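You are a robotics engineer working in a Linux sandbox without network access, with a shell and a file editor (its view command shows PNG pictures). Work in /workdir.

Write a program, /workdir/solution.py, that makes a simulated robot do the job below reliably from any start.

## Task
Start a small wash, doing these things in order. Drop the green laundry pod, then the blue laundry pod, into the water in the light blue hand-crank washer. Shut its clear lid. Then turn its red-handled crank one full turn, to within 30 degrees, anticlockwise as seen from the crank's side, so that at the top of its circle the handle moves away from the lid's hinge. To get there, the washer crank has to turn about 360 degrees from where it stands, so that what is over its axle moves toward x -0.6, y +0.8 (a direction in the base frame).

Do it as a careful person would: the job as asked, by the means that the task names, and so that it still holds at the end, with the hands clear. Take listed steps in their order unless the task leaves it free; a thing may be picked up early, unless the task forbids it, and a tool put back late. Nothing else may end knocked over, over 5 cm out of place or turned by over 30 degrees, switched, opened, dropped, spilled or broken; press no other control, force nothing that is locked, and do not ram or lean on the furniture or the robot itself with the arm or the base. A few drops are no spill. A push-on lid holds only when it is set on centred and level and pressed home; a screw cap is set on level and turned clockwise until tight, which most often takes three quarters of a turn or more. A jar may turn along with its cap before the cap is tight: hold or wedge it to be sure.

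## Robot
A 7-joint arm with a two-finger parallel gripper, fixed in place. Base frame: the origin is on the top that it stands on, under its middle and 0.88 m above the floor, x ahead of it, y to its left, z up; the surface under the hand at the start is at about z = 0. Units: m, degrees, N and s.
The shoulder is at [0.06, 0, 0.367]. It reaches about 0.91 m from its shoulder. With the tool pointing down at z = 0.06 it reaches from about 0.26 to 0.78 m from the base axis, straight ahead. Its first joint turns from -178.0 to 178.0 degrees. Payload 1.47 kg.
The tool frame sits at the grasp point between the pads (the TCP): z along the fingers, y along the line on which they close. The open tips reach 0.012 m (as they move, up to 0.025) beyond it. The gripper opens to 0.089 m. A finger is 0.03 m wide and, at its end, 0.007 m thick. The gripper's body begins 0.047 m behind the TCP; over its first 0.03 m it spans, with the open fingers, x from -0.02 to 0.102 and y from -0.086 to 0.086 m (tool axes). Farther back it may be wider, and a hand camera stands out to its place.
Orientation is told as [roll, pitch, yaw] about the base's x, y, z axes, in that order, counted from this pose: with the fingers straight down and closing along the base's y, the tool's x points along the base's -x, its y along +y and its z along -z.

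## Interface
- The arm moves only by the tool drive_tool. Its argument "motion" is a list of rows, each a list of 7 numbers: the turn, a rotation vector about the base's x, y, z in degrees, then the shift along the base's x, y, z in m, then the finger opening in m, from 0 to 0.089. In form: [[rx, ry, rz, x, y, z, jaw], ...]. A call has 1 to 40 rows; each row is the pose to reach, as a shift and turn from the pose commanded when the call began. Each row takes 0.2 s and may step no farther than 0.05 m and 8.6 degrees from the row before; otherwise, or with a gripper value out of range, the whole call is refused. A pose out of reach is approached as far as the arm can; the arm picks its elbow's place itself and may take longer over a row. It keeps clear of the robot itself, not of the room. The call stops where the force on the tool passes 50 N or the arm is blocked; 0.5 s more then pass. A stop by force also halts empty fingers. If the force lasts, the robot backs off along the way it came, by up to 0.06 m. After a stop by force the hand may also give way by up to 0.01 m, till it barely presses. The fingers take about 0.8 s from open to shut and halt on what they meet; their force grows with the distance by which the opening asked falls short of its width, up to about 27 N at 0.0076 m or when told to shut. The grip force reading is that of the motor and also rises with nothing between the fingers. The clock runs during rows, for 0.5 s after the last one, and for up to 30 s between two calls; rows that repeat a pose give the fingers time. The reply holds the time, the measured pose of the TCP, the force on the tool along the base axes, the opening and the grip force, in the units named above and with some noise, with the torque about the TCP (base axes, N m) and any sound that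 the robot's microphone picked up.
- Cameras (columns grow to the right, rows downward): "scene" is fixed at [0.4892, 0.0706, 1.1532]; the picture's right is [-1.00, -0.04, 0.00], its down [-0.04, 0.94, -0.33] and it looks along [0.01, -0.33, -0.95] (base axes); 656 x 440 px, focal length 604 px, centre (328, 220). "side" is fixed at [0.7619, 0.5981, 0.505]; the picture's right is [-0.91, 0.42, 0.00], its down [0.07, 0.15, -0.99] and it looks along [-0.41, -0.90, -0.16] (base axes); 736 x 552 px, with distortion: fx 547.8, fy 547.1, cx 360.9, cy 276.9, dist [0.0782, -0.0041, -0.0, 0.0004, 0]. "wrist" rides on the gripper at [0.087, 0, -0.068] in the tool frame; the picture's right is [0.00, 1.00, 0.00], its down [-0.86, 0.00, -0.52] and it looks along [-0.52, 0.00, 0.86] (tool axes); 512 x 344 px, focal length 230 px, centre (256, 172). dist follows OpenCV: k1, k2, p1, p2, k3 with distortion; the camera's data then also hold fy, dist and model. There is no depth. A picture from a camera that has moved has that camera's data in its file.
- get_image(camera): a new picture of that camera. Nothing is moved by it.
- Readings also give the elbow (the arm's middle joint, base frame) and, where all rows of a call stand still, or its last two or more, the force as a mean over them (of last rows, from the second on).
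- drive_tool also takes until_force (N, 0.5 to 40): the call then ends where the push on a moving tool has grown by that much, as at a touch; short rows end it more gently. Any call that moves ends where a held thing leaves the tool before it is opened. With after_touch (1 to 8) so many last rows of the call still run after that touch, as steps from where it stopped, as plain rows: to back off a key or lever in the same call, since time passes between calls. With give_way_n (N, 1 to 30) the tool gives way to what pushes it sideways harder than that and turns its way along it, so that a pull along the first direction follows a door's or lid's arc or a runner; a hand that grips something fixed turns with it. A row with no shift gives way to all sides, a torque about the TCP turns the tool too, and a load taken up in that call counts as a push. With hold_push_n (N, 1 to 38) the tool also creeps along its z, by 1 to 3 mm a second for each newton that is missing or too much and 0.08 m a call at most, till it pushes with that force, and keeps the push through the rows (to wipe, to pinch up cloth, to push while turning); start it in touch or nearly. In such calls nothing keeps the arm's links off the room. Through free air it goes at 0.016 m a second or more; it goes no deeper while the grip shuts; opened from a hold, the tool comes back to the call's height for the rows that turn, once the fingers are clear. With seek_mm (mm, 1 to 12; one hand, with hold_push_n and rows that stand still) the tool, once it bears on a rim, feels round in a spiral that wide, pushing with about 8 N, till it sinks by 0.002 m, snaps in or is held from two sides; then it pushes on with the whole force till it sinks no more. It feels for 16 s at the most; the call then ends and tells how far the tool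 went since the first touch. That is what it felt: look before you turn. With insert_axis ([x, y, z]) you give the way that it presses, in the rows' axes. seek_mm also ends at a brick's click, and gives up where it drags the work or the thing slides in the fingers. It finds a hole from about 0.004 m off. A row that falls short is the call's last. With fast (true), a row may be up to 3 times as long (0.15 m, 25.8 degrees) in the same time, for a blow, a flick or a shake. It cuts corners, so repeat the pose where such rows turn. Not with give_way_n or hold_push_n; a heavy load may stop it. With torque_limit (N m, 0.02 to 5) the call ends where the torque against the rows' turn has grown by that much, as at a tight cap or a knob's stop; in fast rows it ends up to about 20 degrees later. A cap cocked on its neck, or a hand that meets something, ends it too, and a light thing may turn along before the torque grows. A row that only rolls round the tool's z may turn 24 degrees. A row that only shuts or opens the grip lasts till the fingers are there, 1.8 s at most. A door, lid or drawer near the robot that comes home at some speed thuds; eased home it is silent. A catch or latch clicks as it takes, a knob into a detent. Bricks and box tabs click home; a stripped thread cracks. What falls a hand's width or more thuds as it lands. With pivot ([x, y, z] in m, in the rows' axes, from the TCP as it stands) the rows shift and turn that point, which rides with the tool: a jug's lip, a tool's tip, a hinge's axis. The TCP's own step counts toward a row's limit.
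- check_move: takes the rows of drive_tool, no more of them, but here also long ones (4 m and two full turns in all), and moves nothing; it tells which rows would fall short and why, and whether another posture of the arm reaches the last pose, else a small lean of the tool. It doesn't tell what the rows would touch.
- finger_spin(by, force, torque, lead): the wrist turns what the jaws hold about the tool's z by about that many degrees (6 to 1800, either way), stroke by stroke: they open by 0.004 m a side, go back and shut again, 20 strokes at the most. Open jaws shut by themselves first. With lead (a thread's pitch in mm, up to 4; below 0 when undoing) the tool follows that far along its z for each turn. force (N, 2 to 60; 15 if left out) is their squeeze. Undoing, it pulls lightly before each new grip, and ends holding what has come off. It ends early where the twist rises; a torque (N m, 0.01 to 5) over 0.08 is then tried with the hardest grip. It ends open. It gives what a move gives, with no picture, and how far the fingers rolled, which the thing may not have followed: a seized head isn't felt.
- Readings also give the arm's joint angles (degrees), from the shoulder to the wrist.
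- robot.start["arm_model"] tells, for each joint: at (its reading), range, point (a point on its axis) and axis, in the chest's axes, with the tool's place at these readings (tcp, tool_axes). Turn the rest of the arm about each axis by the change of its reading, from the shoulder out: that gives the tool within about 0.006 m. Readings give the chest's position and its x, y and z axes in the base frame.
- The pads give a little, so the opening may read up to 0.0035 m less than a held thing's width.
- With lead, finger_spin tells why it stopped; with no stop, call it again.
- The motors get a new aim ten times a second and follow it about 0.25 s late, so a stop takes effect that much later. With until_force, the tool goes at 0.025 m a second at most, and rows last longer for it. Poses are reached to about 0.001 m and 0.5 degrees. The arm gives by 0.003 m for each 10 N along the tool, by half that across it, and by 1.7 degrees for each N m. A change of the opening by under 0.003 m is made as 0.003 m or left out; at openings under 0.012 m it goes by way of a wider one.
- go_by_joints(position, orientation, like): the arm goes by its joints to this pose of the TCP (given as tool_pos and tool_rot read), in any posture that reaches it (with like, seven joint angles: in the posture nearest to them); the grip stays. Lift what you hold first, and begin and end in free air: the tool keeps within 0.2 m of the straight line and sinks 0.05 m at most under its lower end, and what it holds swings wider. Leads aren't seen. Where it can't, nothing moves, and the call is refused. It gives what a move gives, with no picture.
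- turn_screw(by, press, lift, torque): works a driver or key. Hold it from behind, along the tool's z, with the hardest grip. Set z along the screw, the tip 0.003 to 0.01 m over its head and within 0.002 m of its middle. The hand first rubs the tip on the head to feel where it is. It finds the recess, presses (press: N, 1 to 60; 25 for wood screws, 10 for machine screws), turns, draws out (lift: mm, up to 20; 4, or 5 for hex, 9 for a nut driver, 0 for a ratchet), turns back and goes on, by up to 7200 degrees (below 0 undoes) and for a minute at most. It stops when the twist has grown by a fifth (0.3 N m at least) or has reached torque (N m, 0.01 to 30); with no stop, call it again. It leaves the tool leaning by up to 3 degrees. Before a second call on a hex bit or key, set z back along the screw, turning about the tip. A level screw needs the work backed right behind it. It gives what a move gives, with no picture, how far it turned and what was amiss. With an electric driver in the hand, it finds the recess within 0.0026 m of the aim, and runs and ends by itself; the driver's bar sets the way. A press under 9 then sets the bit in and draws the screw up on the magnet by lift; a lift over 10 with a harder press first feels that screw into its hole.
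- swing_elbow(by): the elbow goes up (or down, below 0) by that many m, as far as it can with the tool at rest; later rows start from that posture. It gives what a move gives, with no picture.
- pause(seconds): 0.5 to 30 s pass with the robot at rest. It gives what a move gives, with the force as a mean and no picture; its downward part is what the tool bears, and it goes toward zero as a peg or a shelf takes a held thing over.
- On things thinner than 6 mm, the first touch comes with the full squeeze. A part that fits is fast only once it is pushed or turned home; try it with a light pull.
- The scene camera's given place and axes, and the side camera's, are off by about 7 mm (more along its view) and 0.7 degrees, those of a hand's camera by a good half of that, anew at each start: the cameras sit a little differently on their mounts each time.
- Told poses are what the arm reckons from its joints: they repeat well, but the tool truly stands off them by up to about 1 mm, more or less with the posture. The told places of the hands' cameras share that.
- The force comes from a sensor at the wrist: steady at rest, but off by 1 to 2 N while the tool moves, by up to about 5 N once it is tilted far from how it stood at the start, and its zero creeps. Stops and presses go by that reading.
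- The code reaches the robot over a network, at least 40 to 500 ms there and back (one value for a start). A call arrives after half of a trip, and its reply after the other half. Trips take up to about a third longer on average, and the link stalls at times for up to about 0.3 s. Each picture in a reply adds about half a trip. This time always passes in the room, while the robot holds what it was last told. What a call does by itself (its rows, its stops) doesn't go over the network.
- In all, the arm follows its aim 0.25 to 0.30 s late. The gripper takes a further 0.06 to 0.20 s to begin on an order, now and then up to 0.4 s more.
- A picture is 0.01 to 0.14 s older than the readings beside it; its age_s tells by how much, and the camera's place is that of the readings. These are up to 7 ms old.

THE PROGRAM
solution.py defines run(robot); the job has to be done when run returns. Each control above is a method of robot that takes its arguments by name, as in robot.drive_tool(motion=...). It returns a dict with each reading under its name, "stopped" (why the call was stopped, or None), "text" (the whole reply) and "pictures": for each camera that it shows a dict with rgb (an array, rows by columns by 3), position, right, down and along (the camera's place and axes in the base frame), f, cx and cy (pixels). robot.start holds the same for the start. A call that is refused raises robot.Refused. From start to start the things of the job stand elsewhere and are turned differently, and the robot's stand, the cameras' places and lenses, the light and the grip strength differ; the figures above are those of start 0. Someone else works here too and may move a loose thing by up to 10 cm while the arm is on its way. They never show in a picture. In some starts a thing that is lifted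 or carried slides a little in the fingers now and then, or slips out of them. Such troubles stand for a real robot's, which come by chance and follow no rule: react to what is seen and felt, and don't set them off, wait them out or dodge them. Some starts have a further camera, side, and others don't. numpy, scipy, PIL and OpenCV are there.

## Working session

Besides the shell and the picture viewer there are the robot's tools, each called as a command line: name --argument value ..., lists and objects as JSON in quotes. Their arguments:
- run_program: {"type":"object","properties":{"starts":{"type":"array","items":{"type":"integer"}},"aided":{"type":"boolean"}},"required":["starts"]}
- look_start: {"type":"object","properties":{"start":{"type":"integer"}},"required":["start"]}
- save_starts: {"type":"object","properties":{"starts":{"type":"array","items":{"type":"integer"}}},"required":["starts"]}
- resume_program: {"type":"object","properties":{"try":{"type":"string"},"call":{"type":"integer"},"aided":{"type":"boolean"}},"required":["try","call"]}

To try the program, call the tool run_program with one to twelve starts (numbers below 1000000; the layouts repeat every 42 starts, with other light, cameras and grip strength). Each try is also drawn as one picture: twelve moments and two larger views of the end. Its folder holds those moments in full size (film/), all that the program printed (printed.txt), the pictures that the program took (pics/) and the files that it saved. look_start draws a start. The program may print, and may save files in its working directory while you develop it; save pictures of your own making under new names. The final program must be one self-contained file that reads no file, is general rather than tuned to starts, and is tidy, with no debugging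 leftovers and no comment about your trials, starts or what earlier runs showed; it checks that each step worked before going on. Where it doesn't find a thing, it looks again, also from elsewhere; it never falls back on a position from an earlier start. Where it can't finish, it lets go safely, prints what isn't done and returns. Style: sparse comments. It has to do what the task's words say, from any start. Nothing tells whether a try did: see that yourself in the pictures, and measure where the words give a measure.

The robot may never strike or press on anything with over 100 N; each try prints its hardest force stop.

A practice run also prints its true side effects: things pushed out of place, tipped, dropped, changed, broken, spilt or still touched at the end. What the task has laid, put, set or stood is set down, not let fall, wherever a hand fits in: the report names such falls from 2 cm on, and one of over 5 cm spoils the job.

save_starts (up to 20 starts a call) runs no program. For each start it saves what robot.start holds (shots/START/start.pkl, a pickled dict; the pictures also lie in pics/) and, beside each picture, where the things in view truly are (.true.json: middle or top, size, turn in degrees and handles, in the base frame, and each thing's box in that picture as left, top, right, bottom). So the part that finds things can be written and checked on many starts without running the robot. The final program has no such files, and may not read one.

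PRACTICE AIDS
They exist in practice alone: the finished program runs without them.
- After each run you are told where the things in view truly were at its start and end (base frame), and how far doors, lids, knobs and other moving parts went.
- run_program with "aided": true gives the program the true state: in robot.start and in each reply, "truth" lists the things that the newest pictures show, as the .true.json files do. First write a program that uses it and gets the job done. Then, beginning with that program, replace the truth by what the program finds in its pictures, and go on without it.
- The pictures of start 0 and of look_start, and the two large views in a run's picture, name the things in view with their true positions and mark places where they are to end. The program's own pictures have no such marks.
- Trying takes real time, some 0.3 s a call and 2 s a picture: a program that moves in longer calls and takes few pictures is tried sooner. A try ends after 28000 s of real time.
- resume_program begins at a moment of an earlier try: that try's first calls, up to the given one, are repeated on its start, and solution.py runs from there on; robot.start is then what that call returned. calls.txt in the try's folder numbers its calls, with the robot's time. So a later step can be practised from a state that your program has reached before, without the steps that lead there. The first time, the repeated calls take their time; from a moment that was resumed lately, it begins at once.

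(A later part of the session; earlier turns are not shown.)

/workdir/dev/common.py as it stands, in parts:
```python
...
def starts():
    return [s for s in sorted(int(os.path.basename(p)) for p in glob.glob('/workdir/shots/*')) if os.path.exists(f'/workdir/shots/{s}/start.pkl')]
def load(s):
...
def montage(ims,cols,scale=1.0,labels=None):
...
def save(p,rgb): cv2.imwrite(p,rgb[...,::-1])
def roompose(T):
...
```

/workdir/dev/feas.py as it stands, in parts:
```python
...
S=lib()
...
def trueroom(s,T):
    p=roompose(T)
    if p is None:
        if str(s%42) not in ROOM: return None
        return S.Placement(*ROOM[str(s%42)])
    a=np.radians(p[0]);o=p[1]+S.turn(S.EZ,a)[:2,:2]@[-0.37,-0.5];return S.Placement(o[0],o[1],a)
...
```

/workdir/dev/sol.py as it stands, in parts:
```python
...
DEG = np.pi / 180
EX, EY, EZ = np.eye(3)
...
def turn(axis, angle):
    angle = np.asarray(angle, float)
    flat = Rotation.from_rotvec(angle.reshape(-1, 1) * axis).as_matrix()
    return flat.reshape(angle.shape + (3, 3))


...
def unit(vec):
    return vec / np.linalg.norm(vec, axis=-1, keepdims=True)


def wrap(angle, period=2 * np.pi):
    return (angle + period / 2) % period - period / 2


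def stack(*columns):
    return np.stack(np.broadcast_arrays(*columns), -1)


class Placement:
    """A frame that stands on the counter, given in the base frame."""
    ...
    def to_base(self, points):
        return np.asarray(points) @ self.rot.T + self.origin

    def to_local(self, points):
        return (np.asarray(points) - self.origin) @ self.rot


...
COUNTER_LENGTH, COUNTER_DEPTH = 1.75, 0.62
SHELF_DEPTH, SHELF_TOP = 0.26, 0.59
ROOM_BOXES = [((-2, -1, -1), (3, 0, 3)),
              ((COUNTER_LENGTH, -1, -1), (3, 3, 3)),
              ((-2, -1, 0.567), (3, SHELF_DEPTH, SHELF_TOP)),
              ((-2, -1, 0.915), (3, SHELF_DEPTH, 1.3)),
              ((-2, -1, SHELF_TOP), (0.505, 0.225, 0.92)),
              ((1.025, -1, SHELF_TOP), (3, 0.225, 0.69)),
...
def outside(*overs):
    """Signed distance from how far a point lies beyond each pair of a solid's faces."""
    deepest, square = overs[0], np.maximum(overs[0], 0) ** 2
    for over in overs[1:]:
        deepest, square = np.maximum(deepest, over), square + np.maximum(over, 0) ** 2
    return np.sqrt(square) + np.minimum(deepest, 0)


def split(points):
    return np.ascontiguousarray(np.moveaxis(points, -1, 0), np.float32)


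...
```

View /workdir/dev/a.png

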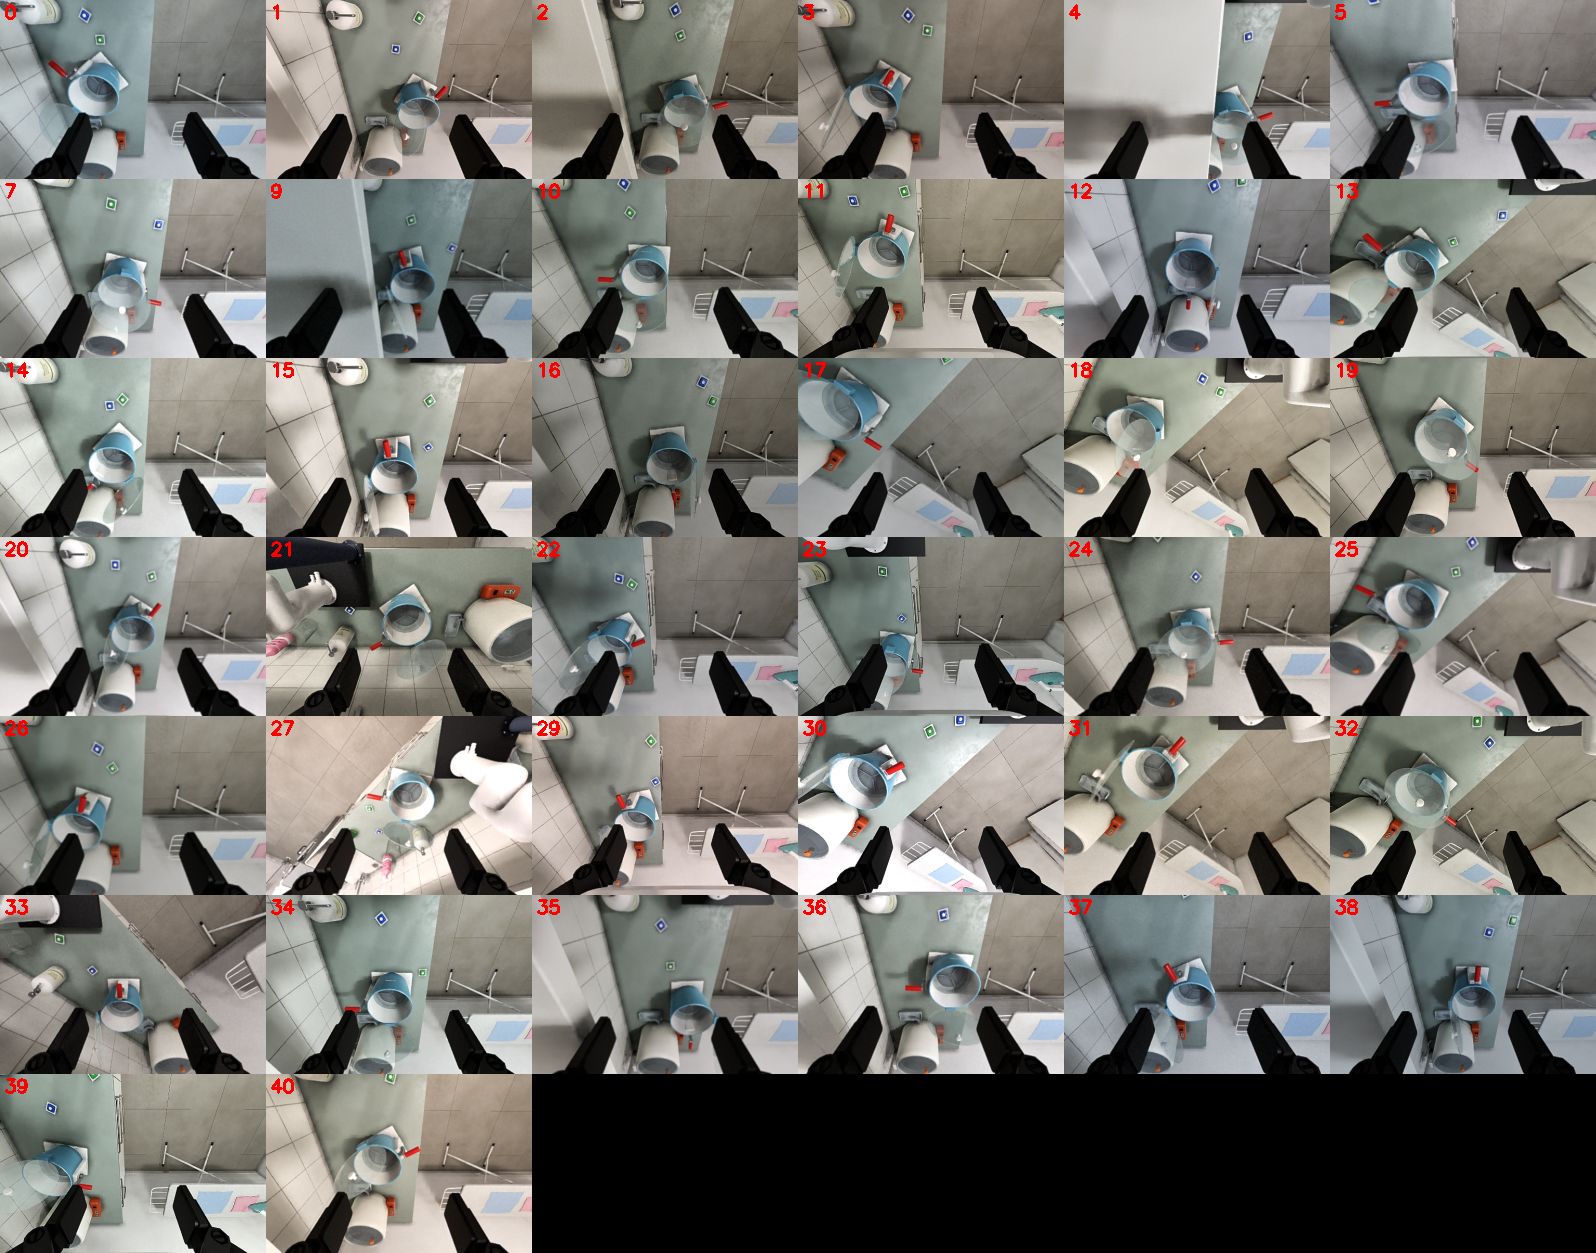

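```bash
cd /workdir/dev; python - <<'E'
from common import *
import collections
c=collections.Counter()
for s in starts():
    d,T=load(s)
    for n,p in d['pictures'].items(): c[(n,p.get('model'),p.get('dist') is not None,p['rgb'].shape)]+=1
print(c);print(d.keys());print(d['text'][:900]);print({k:v for k,v in d['pictures']['wrist'].items() if k!='rgb'})
E
cat > parts/4_see.py <<'E'
# ---------------------------------------------------------------- pictures

def ramp(value, low, high):
    return np.clip((value - low) / (high - low), 0, 1)


class View:
    """A white-balanced picture and its pinhole camera."""

    def __init__(self, picture):
        self.eye = np.array(picture['position'], float)
        self.axes = np.array([picture[name] for name in ('right', 'down', 'along')], float).T
        self.focal = np.array([picture['f'], picture.get('fy') or picture['f']])
        self.centre = np.array([picture['cx'], picture['cy']]) - 0.5
        rgb = np.asarray(picture['rgb'], np.float32) + 2
        if picture.get('dist') is not None:
            lens = np.vstack([np.c_[np.diag(self.focal), self.centre], EZ])
            rgb = cv2.undistort(rgb, lens, np.array(picture['dist'], float)) + 1
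        pale = cv2.blur(rgb, (5, 5))[::3, ::3].reshape(-1, 3)
        pale = pale[(pale.max(1) < 252) & (pale.min(1) > 0.72 * pale.max(1))]
        if len(pale) > 50:
            pale = pale[pale.sum(1) >= np.percentile(pale.sum(1), 85)]
            rgb /= np.median(pale / pale[:, 1:2], 0)
        self.rgb = rgb / 255
        self.hue, self.saturation, self.value = cv2.split(cv2.cvtColor(self.rgb, cv2.COLOR_RGB2HSV))

    def tint(self, hue, spread, saturation):
        """How much each pixel looks like a colour, from 0 to 1."""
        return (ramp(np.abs(wrap(self.hue - hue, 360)), 1.3 * spread, 0.7 * spread)
                * ramp(self.saturation, 0.7 * saturation, 1.3 * saturation) * ramp(self.value, 0.08, 0.16))

    def project(self, points):
        seen = (np.asarray(points) - self.eye) @ self.axes
        return self.centre + self.focal * seen[..., :2] / np.maximum(seen[..., 2:], 1e-3)

    def rays(self, pixels):
        flat = (np.asarray(pixels) - self.centre) / self.focal
        return unit(flat @ self.axes[:, :2].T + self.axes[:, 2])

    def cast(self, pixels, height):
        rays = self.rays(pixels)
        return self.eye + rays * (height - self.eye[2]) / np.minimum(rays[..., 2:], -1e-3)

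    def sample(self, image, points):
        return read(image, self.project(points))


def read(image, pixels):
    """Values of an image between its pixels; zero outside."""
    rows = np.clip(pixels, -9, 9999).astype(np.float32).reshape(-1, *pixels.shape[-2:])
    values = cv2.remap(image, rows, None, cv2.INTER_LINEAR)
    return values.reshape(pixels.shape[:-1] + image.shape[2:])


# ---------------------------------------------------------------- finding the workplace

# Hue, its spread, least saturation, and the box in the workplace's frame that shows that colour.
LANDMARKS = [(14, 7, 0.6, (1.4, 0.385, 0.02), (1.57, 0.465, 0.08)),
             (335, 14, 0.25, (1.03, 0.17, 0.59), (1.155, 0.225, 0.68)),
             (335, 14, 0.25, (0.135, 0.07, 0.0), (0.205, 0.13, 0.23)),
             (52, 10, 0.45, (0.42, 0.09, 0.59), (0.5, 0.22, 0.8))]
COUNTER_COVERS = [((1.39, 0.14, 0), (1.61, 0.36, 0.3)), ((1.36, 0.21, 0), (1.64, 0.29, 0.3)),
                  ((1.245, 0.12, 0), (1.335, 0.29, 0.025)), ((0.548, 0.11, 0), (0.612, 0.173, 0.15))]
SHIFTS = np.arange(-2.0, 2.0, 0.004)


def votes(low, high, weights):
    """For each of the SHIFTS, the weight of the intervals that hold it."""
    held = high > low
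    first, last = (np.bincount(np.searchsorted(SHIFTS, end[held]), weights[held], len(SHIFTS) + 1)
                   for end in (low, high))
    return cv2.GaussianBlur(np.cumsum(first - last)[None, :-1].astype(float), (0, 0), 1.5)[0]


def shifts_that_hit(eyes, rays, low, high):
    """The shifts of a box along x at which each ray meets it."""
    ends = (np.array([low, high])[:, None, 1:] - eyes[:, 1:]) / (rays[:, 1:] + 1e-9)
    enter, leave = np.maximum(ends.min(0).max(1), 0), ends.max(0).min(1)
    x = eyes[:, 0] + rays[:, 0] * np.array([enter, leave])
    return x.min(0) - high[0], np.where(leave > enter, x.max(0) - low[0], -9)


def find_room(views):
    """Fits the counter, the shelves and the things by the wall. Gives the frame and how well it fits."""
    columns = []
    for view in views:
        pixels = np.stack(np.meshgrid(*(np.arange(2, size, 4) for size in view.hue.shape[::-1])), -1).reshape(-1, 2)
        pixels = pixels[view.rays(pixels)[:, 2] < -0.25]
        at = pixels[:, 1], pixels[:, 0]
        red, green, blue = np.log(cv2.blur(view.rgb, (5, 5))[at]).T
        greenness = green - red + 0.6 * (green - blue)
        lit = green > np.log(0.17)
        counter = ramp(greenness, 0.035, 0.07) * ramp(greenness, 0.26, 0.2) * ramp(red - blue, 0.12, 0.07) * lit
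        floor = ramp(red - blue, 0.05, 0.1) * ramp(greenness, 0.05, 0.02)
        weight = counter - (1 - counter) * (0.4 + 0.6 * floor) * (lit & (view.saturation[at] < 0.25))
        columns.append((np.tile(view.eye, (len(pixels), 1)), view.rays(pixels), weight,
                        np.stack([view.tint(*mark[:3])[at] for mark in LANDMARKS], 1)))
    eyes, rays, weight, tints = (np.concatenate(column) for column in zip(*columns))
    levels = [np.where(eyes[:, 2:] > z, eyes + rays * (z - eyes[:, 2:]) / rays[:, 2:], np.nan)
              for z in (0.0, 0.567, SHELF_TOP, 0.915, 0.94)]

    def across(yaw):
        out = [level @ turn(EZ, yaw)[:, 1] for level in levels]
        in_sight = np.fmin(out[0], np.fmin.reduce(out[1:]) - SHELF_DEPTH + 0.01)
        score = votes(out[0] - COUNTER_DEPTH, in_sight, weight)
        best = np.argmax(np.where((SHIFTS < 0) & (SHIFTS > -COUNTER_DEPTH), score, -np.inf))
        return score[best], SHIFTS[best], (out[0] - COUNTER_DEPTH < SHIFTS[best]) & (SHIFTS[best] < in_sight)

    def along(yaw):
        strip, wall, on_counter = across(yaw)
        rot = turn(EZ, yaw)
        local = eyes @ rot - wall * EY, rays @ rot
        x = levels[0] @ rot[:, 0]
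        score = votes(x - COUNTER_LENGTH, x, weight * on_counter)
        for box in COUNTER_COVERS:
            score -= votes(*shifts_that_hit(*local, *box), weight * on_counter)
        for tint, mark in zip(tints.T, LANDMARKS):
            score += votes(*shifts_that_hit(*local, *mark[3:]), 3 * tint)
        best = np.argmax(np.where((SHIFTS < 0) & (SHIFTS > -COUNTER_LENGTH), score, -np.inf))
        return score[best], Placement(*rot[:2, :2] @ [SHIFTS[best], wall], yaw)

    def sharpest(yaws):
        return yaws[np.argmax([across(yaw)[0] for yaw in yaws])]

    rough = sharpest(np.arange(0, 360, 2) * DEG)
    fits = [along(sharpest(rough + flip + np.arange(-4, 4, 0.25) * DEG)) for flip in (0, np.pi)]
    score, room = max(fits, key=lambda fit: fit[0])
    return room, score / max(weight[weight > 0].sum(), 1)
E
cat > t_room.py <<'E'
from feas import *
out={}
for s in starts():
    d,T=load(s);t0=time.time()
    V=[S.View(d['pictures'][c]) for c in('scene','wrist')]
    R,q=S.find_room(V);p=R.to_local(np.zeros(3));yaw=np.degrees(S.wrap(R.yaw))
    tp=roompose(T);y=round(yaw/45)*45
    g=np.round((p[:2]-[.37,.5])/.05)*.05+[.37,.5]
    if tp is not None:
        Rt=trueroom(s,T);g=Rt.to_local(np.zeros(3))[:2];y=np.degrees(S.wrap(Rt.yaw))
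    else:
        o=-S.turn(S.EZ,np.radians(y))[:2,:2]@g;out[s]=[o[0],o[1],np.radians(y)]
    Rt=S.Placement(*(-S.turn(S.EZ,np.radians(y))[:2,:2]@g),np.radians(y))
    e=[(Rt.to_local(R.to_base(x))-x)[:2]*1000 for x in np.array([[.5,.26,0],[1.2,.26,0]])]
    print(s,'' if tp is not None else '?','stand',p[:2].round(3),g.round(2),'yaw %.1f %d'%(yaw,y),'err',np.round(e).astype(int).tolist(),'q %.2f t %.1f'%(q,time.time()-t0))
json.dump(out,open('rooms_new.json','w'))
E
OMP_NUM_THREADS=1 python t_room.py
```

```text
Counter({('scene', None, False, (440, 656, 3)): 38, ('wrist', None, False, (344, 512, 3)): 38, ('side', 'radial', True, (552, 736, 3)): 38})
dict_keys(['stopped', 'text', 't', 'tool_pos', 'tool_rot', 'wrist_force', 'ft_torque', 'opening', 'grip_force', 'joint angles', 'elbow', 'chest position', 'chest axes', 'pictures', 'arm_model'])
t: 0.0
tool_pos: [0.3845, -0.0092, 0.6227]
tool_rot: [-0.1, 0.0, -0.1]
wrist_force: [0.0, 0.0, 0.0]
ft_torque: [0.0, 0.0, 0.0]
opening: 0.0887
grip_force: 0.1
joint angles: [-103.3, -44.5, 42.3, 79.5, 37.8, 129.8, 136.2]
elbow: [0.1349, 0.1651, 0.603]
chest position: [-0.0, -0.0001, 0.3669]
chest axes: [[1.0, 0.0, 0.0], [0.0, 1.0, 0.0], [0.0, 0.0, 1.0]]
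{'position': array([ 0.2978, -0.009 ,  0.6896]), 'right': array([ 0.0022,  1.    , -0.0021]), 'down': array([ 8.552e-01, -8.000e-04,  5.182e-01]), 'along': array([ 0.5182, -0.003 , -0.8552]), 'f': 229.5, 'cx': 256.0, 'cy': 172.0, 'age_s': 0.023}
0  stand [0.38  0.516] [0.37 0.5 ] yaw 0.0 0 err [[-10, -16], [-10, -16]] q 0.98 t 0.6
1  stand [0.372 0.524] [0.37 0.5 ] yaw 1.5 0 err [[5, -21], [5, -2]] q 0.91 t 0.6
2  stand [0.368 0.504] [0.37 0.5 ] yaw -0.3 0 err [[1, -5], [1, -8]] q 0.91 t 0.5
3  stand [0.376 0.508] [0.37 0.5 ] yaw 0.5 0 err [[-4, -7], [-4, -1]] q 0.96 t 0.5
4  stand [0.372 0.464] [0.37 0.45] yaw 0.8 0 err [[1, -12], [1, -3]] q 0.99 t 0.6
5 ? stand [0.372 0.52 ] [0.37 0.5 ] yaw 1.0 0 err [[3, -18], [2, -6]] q 0.90 t 0.6
7  stand [0.444 0.54 ] [0.42 0.45] yaw 5.3 0 err [[1, -84], [-2, -20]] q 0.83 t 0.6
9  stand [0.408 0.516] [0.42 0.5 ] yaw -0.3 0 err [[11, -16], [11, -19]] q 0.96 t 0.6
10 ? stand [0.356 0.508] [0.37 0.5 ] yaw 0.8 0 err [[17, -6], [17, 3]] q 0.78 t 0.5
11 ? stand [0.368 0.548] [0.37 0.55] yaw 2.5 0 err [[14, 8], [14, 39]] q 0.90 t 0.6
12  stand [0.432 0.5  ] [0.42 0.5 ] yaw 0.0 0 err [[-12, 0], [-12, 0]] q 1.00 t 0.5
13  stand [0.376 0.504] [0.37 0.5 ] yaw -44.5 -45 err [[-4, -3], [-4, 3]] q 0.77 t 0.6
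14  stand [0.38  0.516] [0.37 0.5 ] yaw 1.2 0 err [[-4, -13], [-5, 2]] q 0.85 t 0.6
15  stand [0.42 0.5 ] [0.42 0.5 ] yaw 0.8 0 err [[3, 1], [3, 10]] q 1.06 t 0.6
16  stand [0.372 0.504] [0.37 0.5 ] yaw 0.5 0 err [[0, -3], [0, 3]] q 1.05 t 0.6
17 ? stand [0.372 0.532] [0.37 0.55] yaw -43.8 -45 err [[4, 21], [4, 36]] q 0.85 t 0.6
18  stand [0.448 0.516] [0.42 0.5 ] yaw -44.0 -45 err [[-24, -15], [-24, -3]] q 0.83 t 0.6
19  stand [0.392 0.532] [0.37 0.5 ] yaw 1.7 0 err [[-14, -29], [-14, -7]] q 0.78 t 0.6
20  stand [0.356 0.52 ] [0.37 0.5 ] yaw 0.8 0 err [[17, -18], [17, -9]] q 0.86 t 0.6
21  stand [0.58  0.516] [0.57 0.5 ] yaw 91.0 90 err [[-7, -17], [-7, -5]] q 0.84 t 0.5
22 ? stand [0.368 0.5  ] [0.37 0.5 ] yaw -0.3 0 err [[1, -1], [1, -4]] q 0.94 t 0.5
23 ? stand [0.376 0.5  ] [0.37 0.5 ] yaw -0.3 0 err [[-7, -1], [-7, -4]] q 0.91 t 0.5
24  stand [0.384 0.468] [0.37 0.5 ] yaw -0.3 0 err [[-15, 31], [-15, 28]] q 0.84 t 0.6
25  stand [0.008 0.508] [0.47 0.5 ] yaw -45.7 -45 err [[458, -15], [458, -24]] q 0.77 t 0.6
26 ? stand [0.372 0.46 ] [0.37 0.45] yaw 0.5 0 err [[0, -9], [0, -3]] q 1.05 t 0.6
27 ? stand [1.12  0.448] [1.12 0.45] yaw 135.8 135 err [[3, -6], [2, 3]] q 1.03 t 0.6
29 ? stand [0.368 0.516] [0.37 0.5 ] yaw 0.5 0 err [[4, -15], [4, -9]] q 1.02 t 0.8
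30  stand [0.444 0.516] [0.37 0.5 ] yaw -43.5 -45 err [[-67, -15], [-68, 4]] q 0.70 t 0.6
31  stand [0.332 0.516] [0.37 0.5 ] yaw -43.8 -45 err [[44, -12], [44, 3]] q 0.88 t 0.6
32  stand [0.372 0.484] [0.37 0.5 ] yaw -45.5 -45 err [[-4, 15], [-4, 9]] q 0.93 t 0.6
33 ? stand [0.384 0.508] [0.37 0.5 ] yaw 46.0 45 err [[-10, -6], [-10, 6]] q 0.94 t 0.6
34  stand [0.364 0.492] [0.37 0.5 ] yaw -0.5 0 err [[4, 7], [4, 1]] q 0.87 t 0.7
35  stand [0.46  0.504] [0.47 0.5 ] yaw -0.3 0 err [[9, -4], [9, -7]] q 0.97 t 0.7
36  stand [0.372 0.508] [0.37 0.5 ] yaw 1.0 0 err [[2, -6], [2, 6]] q 0.98 t 0.7
37 ? stand [0.428 0.496] [0.42 0.5 ] yaw -0.5 0 err [[-10, 3], [-10, -3]] q 0.83 t 0.7
38  stand [0.376 0.52 ] [0.37 0.5 ] yaw 0.0 0 err [[-6, -20], [-6, -20]] q 1.01 t 0.7
39 ? stand [0.372 0.508] [0.37 0.5 ] yaw 0.5 0 err [[0, -7], [0, -1]] q 1.03 t 0.7
40  stand [0.368 0.516] [0.37 0.5 ] yaw 0.3 0 err [[3, -15], [3, -12]] q 0.84 t 0.7
```

```bash
cd /workdir/dev; python - <<'E'
import json
r=json.load(open('rooms_new.json'))
import numpy as np
def P(x,y,a):
    a=np.radians(a);o=-np.array([[np.cos(a),-np.sin(a)],[np.sin(a),np.cos(a)]])@[x,y];return [o[0],o[1],a]
r['11']=P(.37,.5,0);r['17']=P(.37,.5,-45)
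json.dump(r,open('rooms.json','w'))
E
cat > v_room.py <<'E'
from feas import *
def box(lo,hi):
    L=[]
    for ax in range(3):
        o=[i for i in range(3) if i!=ax]
        for u in (lo,hi):
            for v in (lo,hi):
                p=np.zeros((2,3));p[:,o[0]]=u[o[0]];p[:,o[1]]=v[o[1]];p[:,ax]=lo[ax],hi[ax];L.append(np.linspace(*p,30))
    return L
def draw(im,v,R,L,col,k=1):
    for l in L:
        P=R.to_base(l);P=P[(P-v.eye)@v.axes[:,2]>0.05]
        if len(P)>1: cv2.polylines(im,[np.round((v.project(P)+.5)*k-.5).astype(np.int32)],False,col,1)
if __name__=='__main__':
  ims=[];lab=[]
  for s in map(int,sys.argv[1:]):
    d,T=load(s);R=trueroom(s,T)
    for c in('scene','wrist'):
        v=S.View(d['pictures'][c]);red,green,blue=np.log(cv2.blur(v.rgb,(5,5))).transpose(2,0,1)
        g=green-red+.6*(green-blue)
        im=np.clip(np.stack([S.ramp(red-blue,0,.2),S.ramp(g,0,.15),v.value*.5],-1)*255,0,255).astype(np.uint8).copy()
        L=box((0,0,0),(1.75,.62,0))+[np.linspace((0,.25,z),(1.75,.25,z),40) for z in(.59,.94)]
        for m in S.LANDMARKS: L+=box(*m[3:])
        draw(im,v,R,L,(255,255,255));ims.append(cv2.resize(im,(512,344)));lab.append(s)
  save('a.png',montage(ims,4,.8,lab))
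E
python v_room.py 7 25 30 31 24 19 11 17
```

```text
(no output)
```

View /workdir/dev/a.png

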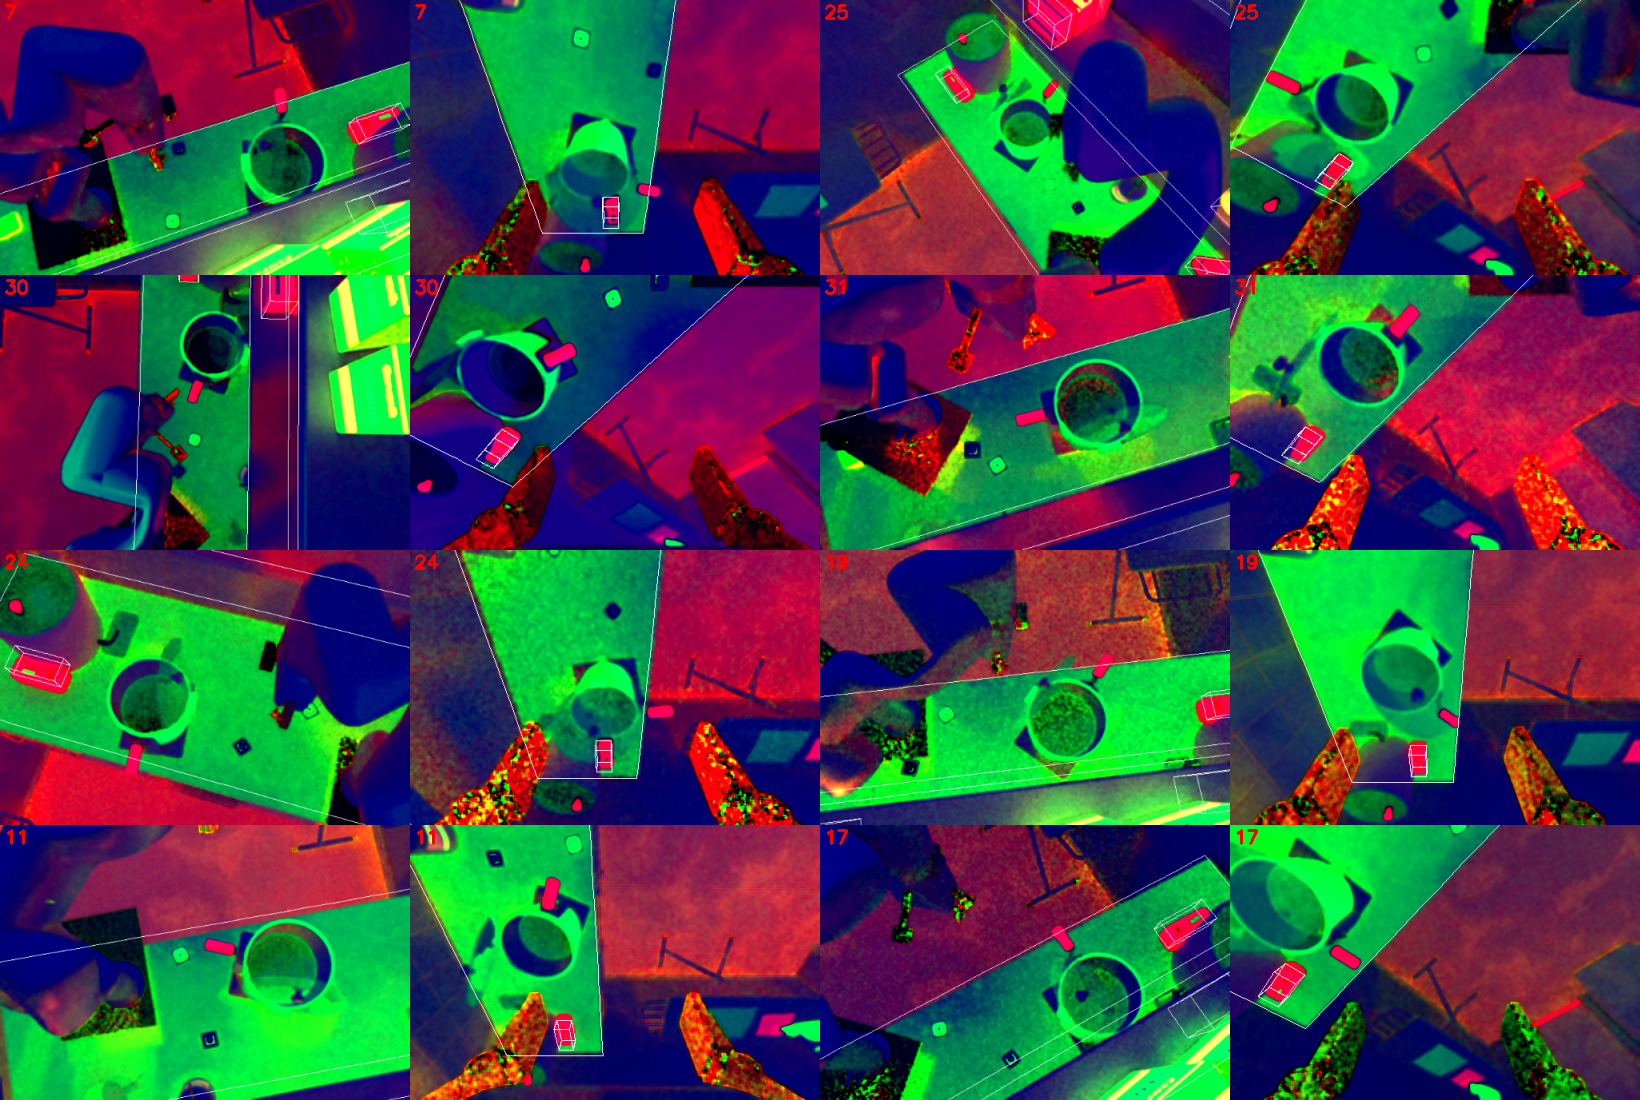

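```bash
cd /workdir/dev; python - <<'E'
import json,numpy as np
r=json.load(open('rooms.json'))
def P(x,y,a):
    a=np.radians(a);o=-np.array([[np.cos(a),-np.sin(a)],[np.sin(a),np.cos(a)]])@[x,y];return [o[0],o[1],a]
r['17']=P(.37,.55,-45)
json.dump(r,open('rooms.json','w'))
E
cat > lm.py <<'E'
from feas import *
V=[]
for s in starts():
    d,T=load(s);R=trueroom(s,T)
    for c in('scene','wrist'): V.append((S.View(d['pictures'][c]),R,c))
def vox(name,col,lo,hi,thr):
    G=np.stack(np.meshgrid(*[np.arange(a,b,.005) for a,b in zip(lo,hi)],indexing='ij'),-1);sc=0;n=0
    for v,R,c in V:
        m=v.tint(*col);P=R.to_base(G);t=v.sample(m,P)
        if t.max()<.5: continue
        ins=v.sample(np.ones_like(m),P);sc=sc+t;n=n+ins
    f=sc/np.maximum(n,4);ok=f>thr*f.max();print(name,f.max().round(2),G[ok].min(0).round(3),G[ok].max(0).round(3),G[ok].mean(0).round(3))
vox('orange',(14,7,.6),(1.3,.33,0),(1.7,.58,.15),.6)
vox('pinkb',(335,14,.25),(.05,0,0),(.3,.25,.3),.6)
vox('sponge',(130,25,.45),(.05,.38,0),(.3,.62,.08),.6)
vox('yellow',(52,10,.45),(.35,0,.59),(.6,.3,.86),.6)
vox('pinkbox',(335,14,.25),(.95,.1,.59),(1.25,.3,.74),.6)
E
OMP_NUM_THREADS=1 python lm.py
cat > v_room2.py <<'E'
from v_room import *
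def cyl(x,y,r,z):
    t=np.linspace(0,2*np.pi,40);return [np.c_[x+r*np.cos(t),y+r*np.sin(t),0*t+h] for h in(0,z)]
ims=[];lab=[]
for a in sys.argv[1:]:
    s,c=a.split(':');s=int(s);d,T=load(s);R=trueroom(s,T);v=S.View(d['pictures'][c])
    im=cv2.resize(np.clip(v.rgb*290,0,255).astype(np.uint8),None,fx=1.25,fy=1.25,interpolation=cv2.INTER_CUBIC)
    L=[]
    for lo,hi in S.ROOM_BOXES[2:]: L+=box(np.maximum(lo,[-.1,0,0]),np.minimum(hi,[1.75,1,1]))
    for p in S.ROOM_POSTS: L+=cyl(*p)
    draw(im,v,R,L,(255,255,0),1.25)
    L=[]
    for b in S.STAND_BOXES: L+=box(*b)
    for p in S.STAND_POSTS: L+=cyl(*p)
    draw(im,v,S.Placement(0,0,0),L,(0,255,255),1.25)
    ims.append(im);lab.append(a)
save('a.png',montage(ims,2,1,lab))
E
python v_room2.py 9:scene 32:scene 21:scene 27:side 21:wrist 37:scene
```

```text
orange 0.82 [1.34 0.39 0.  ] [1.57  0.455 0.145] [1.431 0.425 0.057]
pinkb 1.0 [0.05 0.   0.  ] [0.295 0.195 0.295] [0.157 0.087 0.105]
sponge 0.68 [0.14  0.465 0.   ] [0.235 0.52  0.075] [0.186 0.494 0.035]
yellow 1.0 [0.41  0.115 0.59 ] [0.5  0.26 0.82] [0.461 0.207 0.668]
pinkbox 1.0 [1.01  0.135 0.59 ] [1.185 0.245 0.74 ] [1.092 0.19  0.645]
```

View /workdir/dev/a.png

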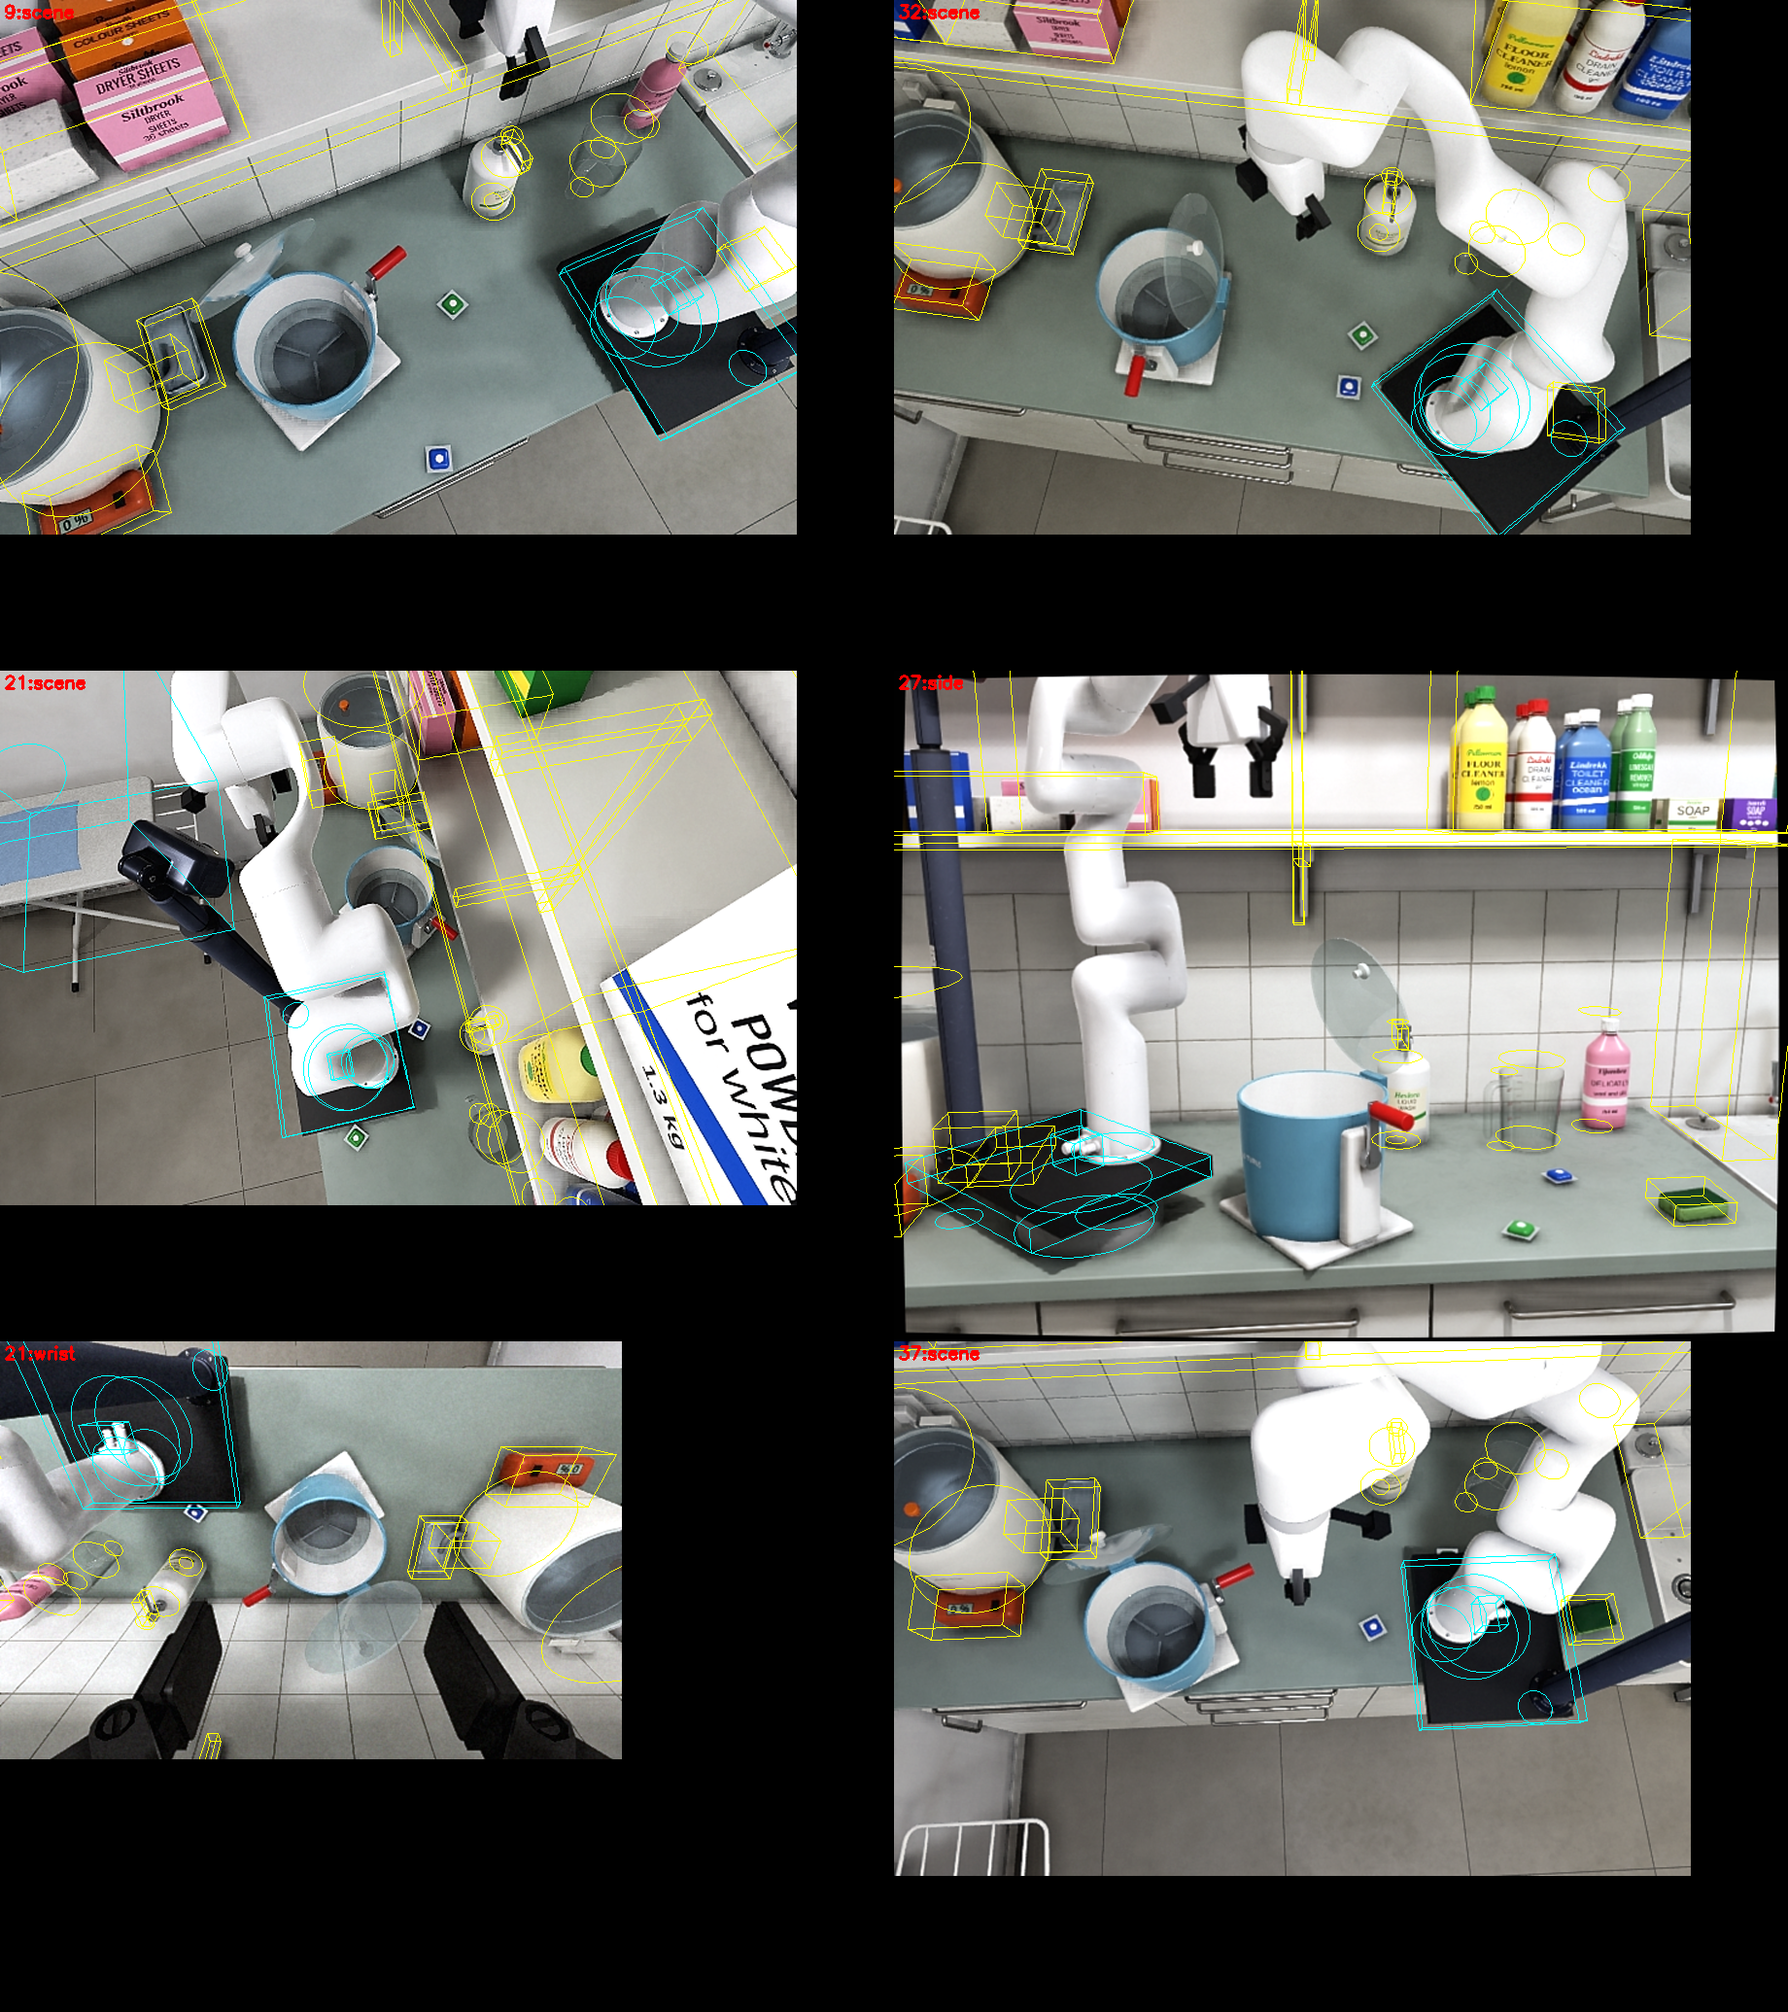

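```bash
cd /workdir/dev; cat > mast.py <<'E'
from v_room import *
ims=[];lab=[]
for s in starts():
    d,T=load(s)
    for c in ('scene','side'):
        v=S.View(d['pictures'][c]);uv=v.project(np.array([-.115,.17,.85]));h,w=v.hue.shape
        if 10<uv[0]<w-10 and 10<uv[1]<h-10 and (np.array([-.115,.17,.85])-v.eye)@v.axes[:,2]>0:
            im=np.clip(v.rgb*400,0,255).astype(np.uint8)
            for z in np.arange(.6,1.11,.1):
                p=np.round(v.project(np.array([-.115,.17,z]))).astype(int);cv2.circle(im,tuple(p.tolist()),2,(255,255,0),-1);cv2.putText(im,'%.1f'%z,tuple(p.tolist()),0,.4,(255,0,0))
            x0=int(np.clip(uv[0]-150,0,w-300));y0=int(np.clip(uv[1]-150,0,h-300));ims.append(im[y0:y0+300,x0:x0+300]);lab.append(f'{s}{c}')
            print(s,c,v.eye.round(2),v.focal[0])
save('a.png',montage(ims[:10],5,1,lab[:10]))
E
python mast.py
```

```text
9 side [1.18 0.32 0.53] 460.9
21 scene [ 0.11 -0.11  1.29] 386.1
31 side [2.11 0.37 0.68] 728.2
```

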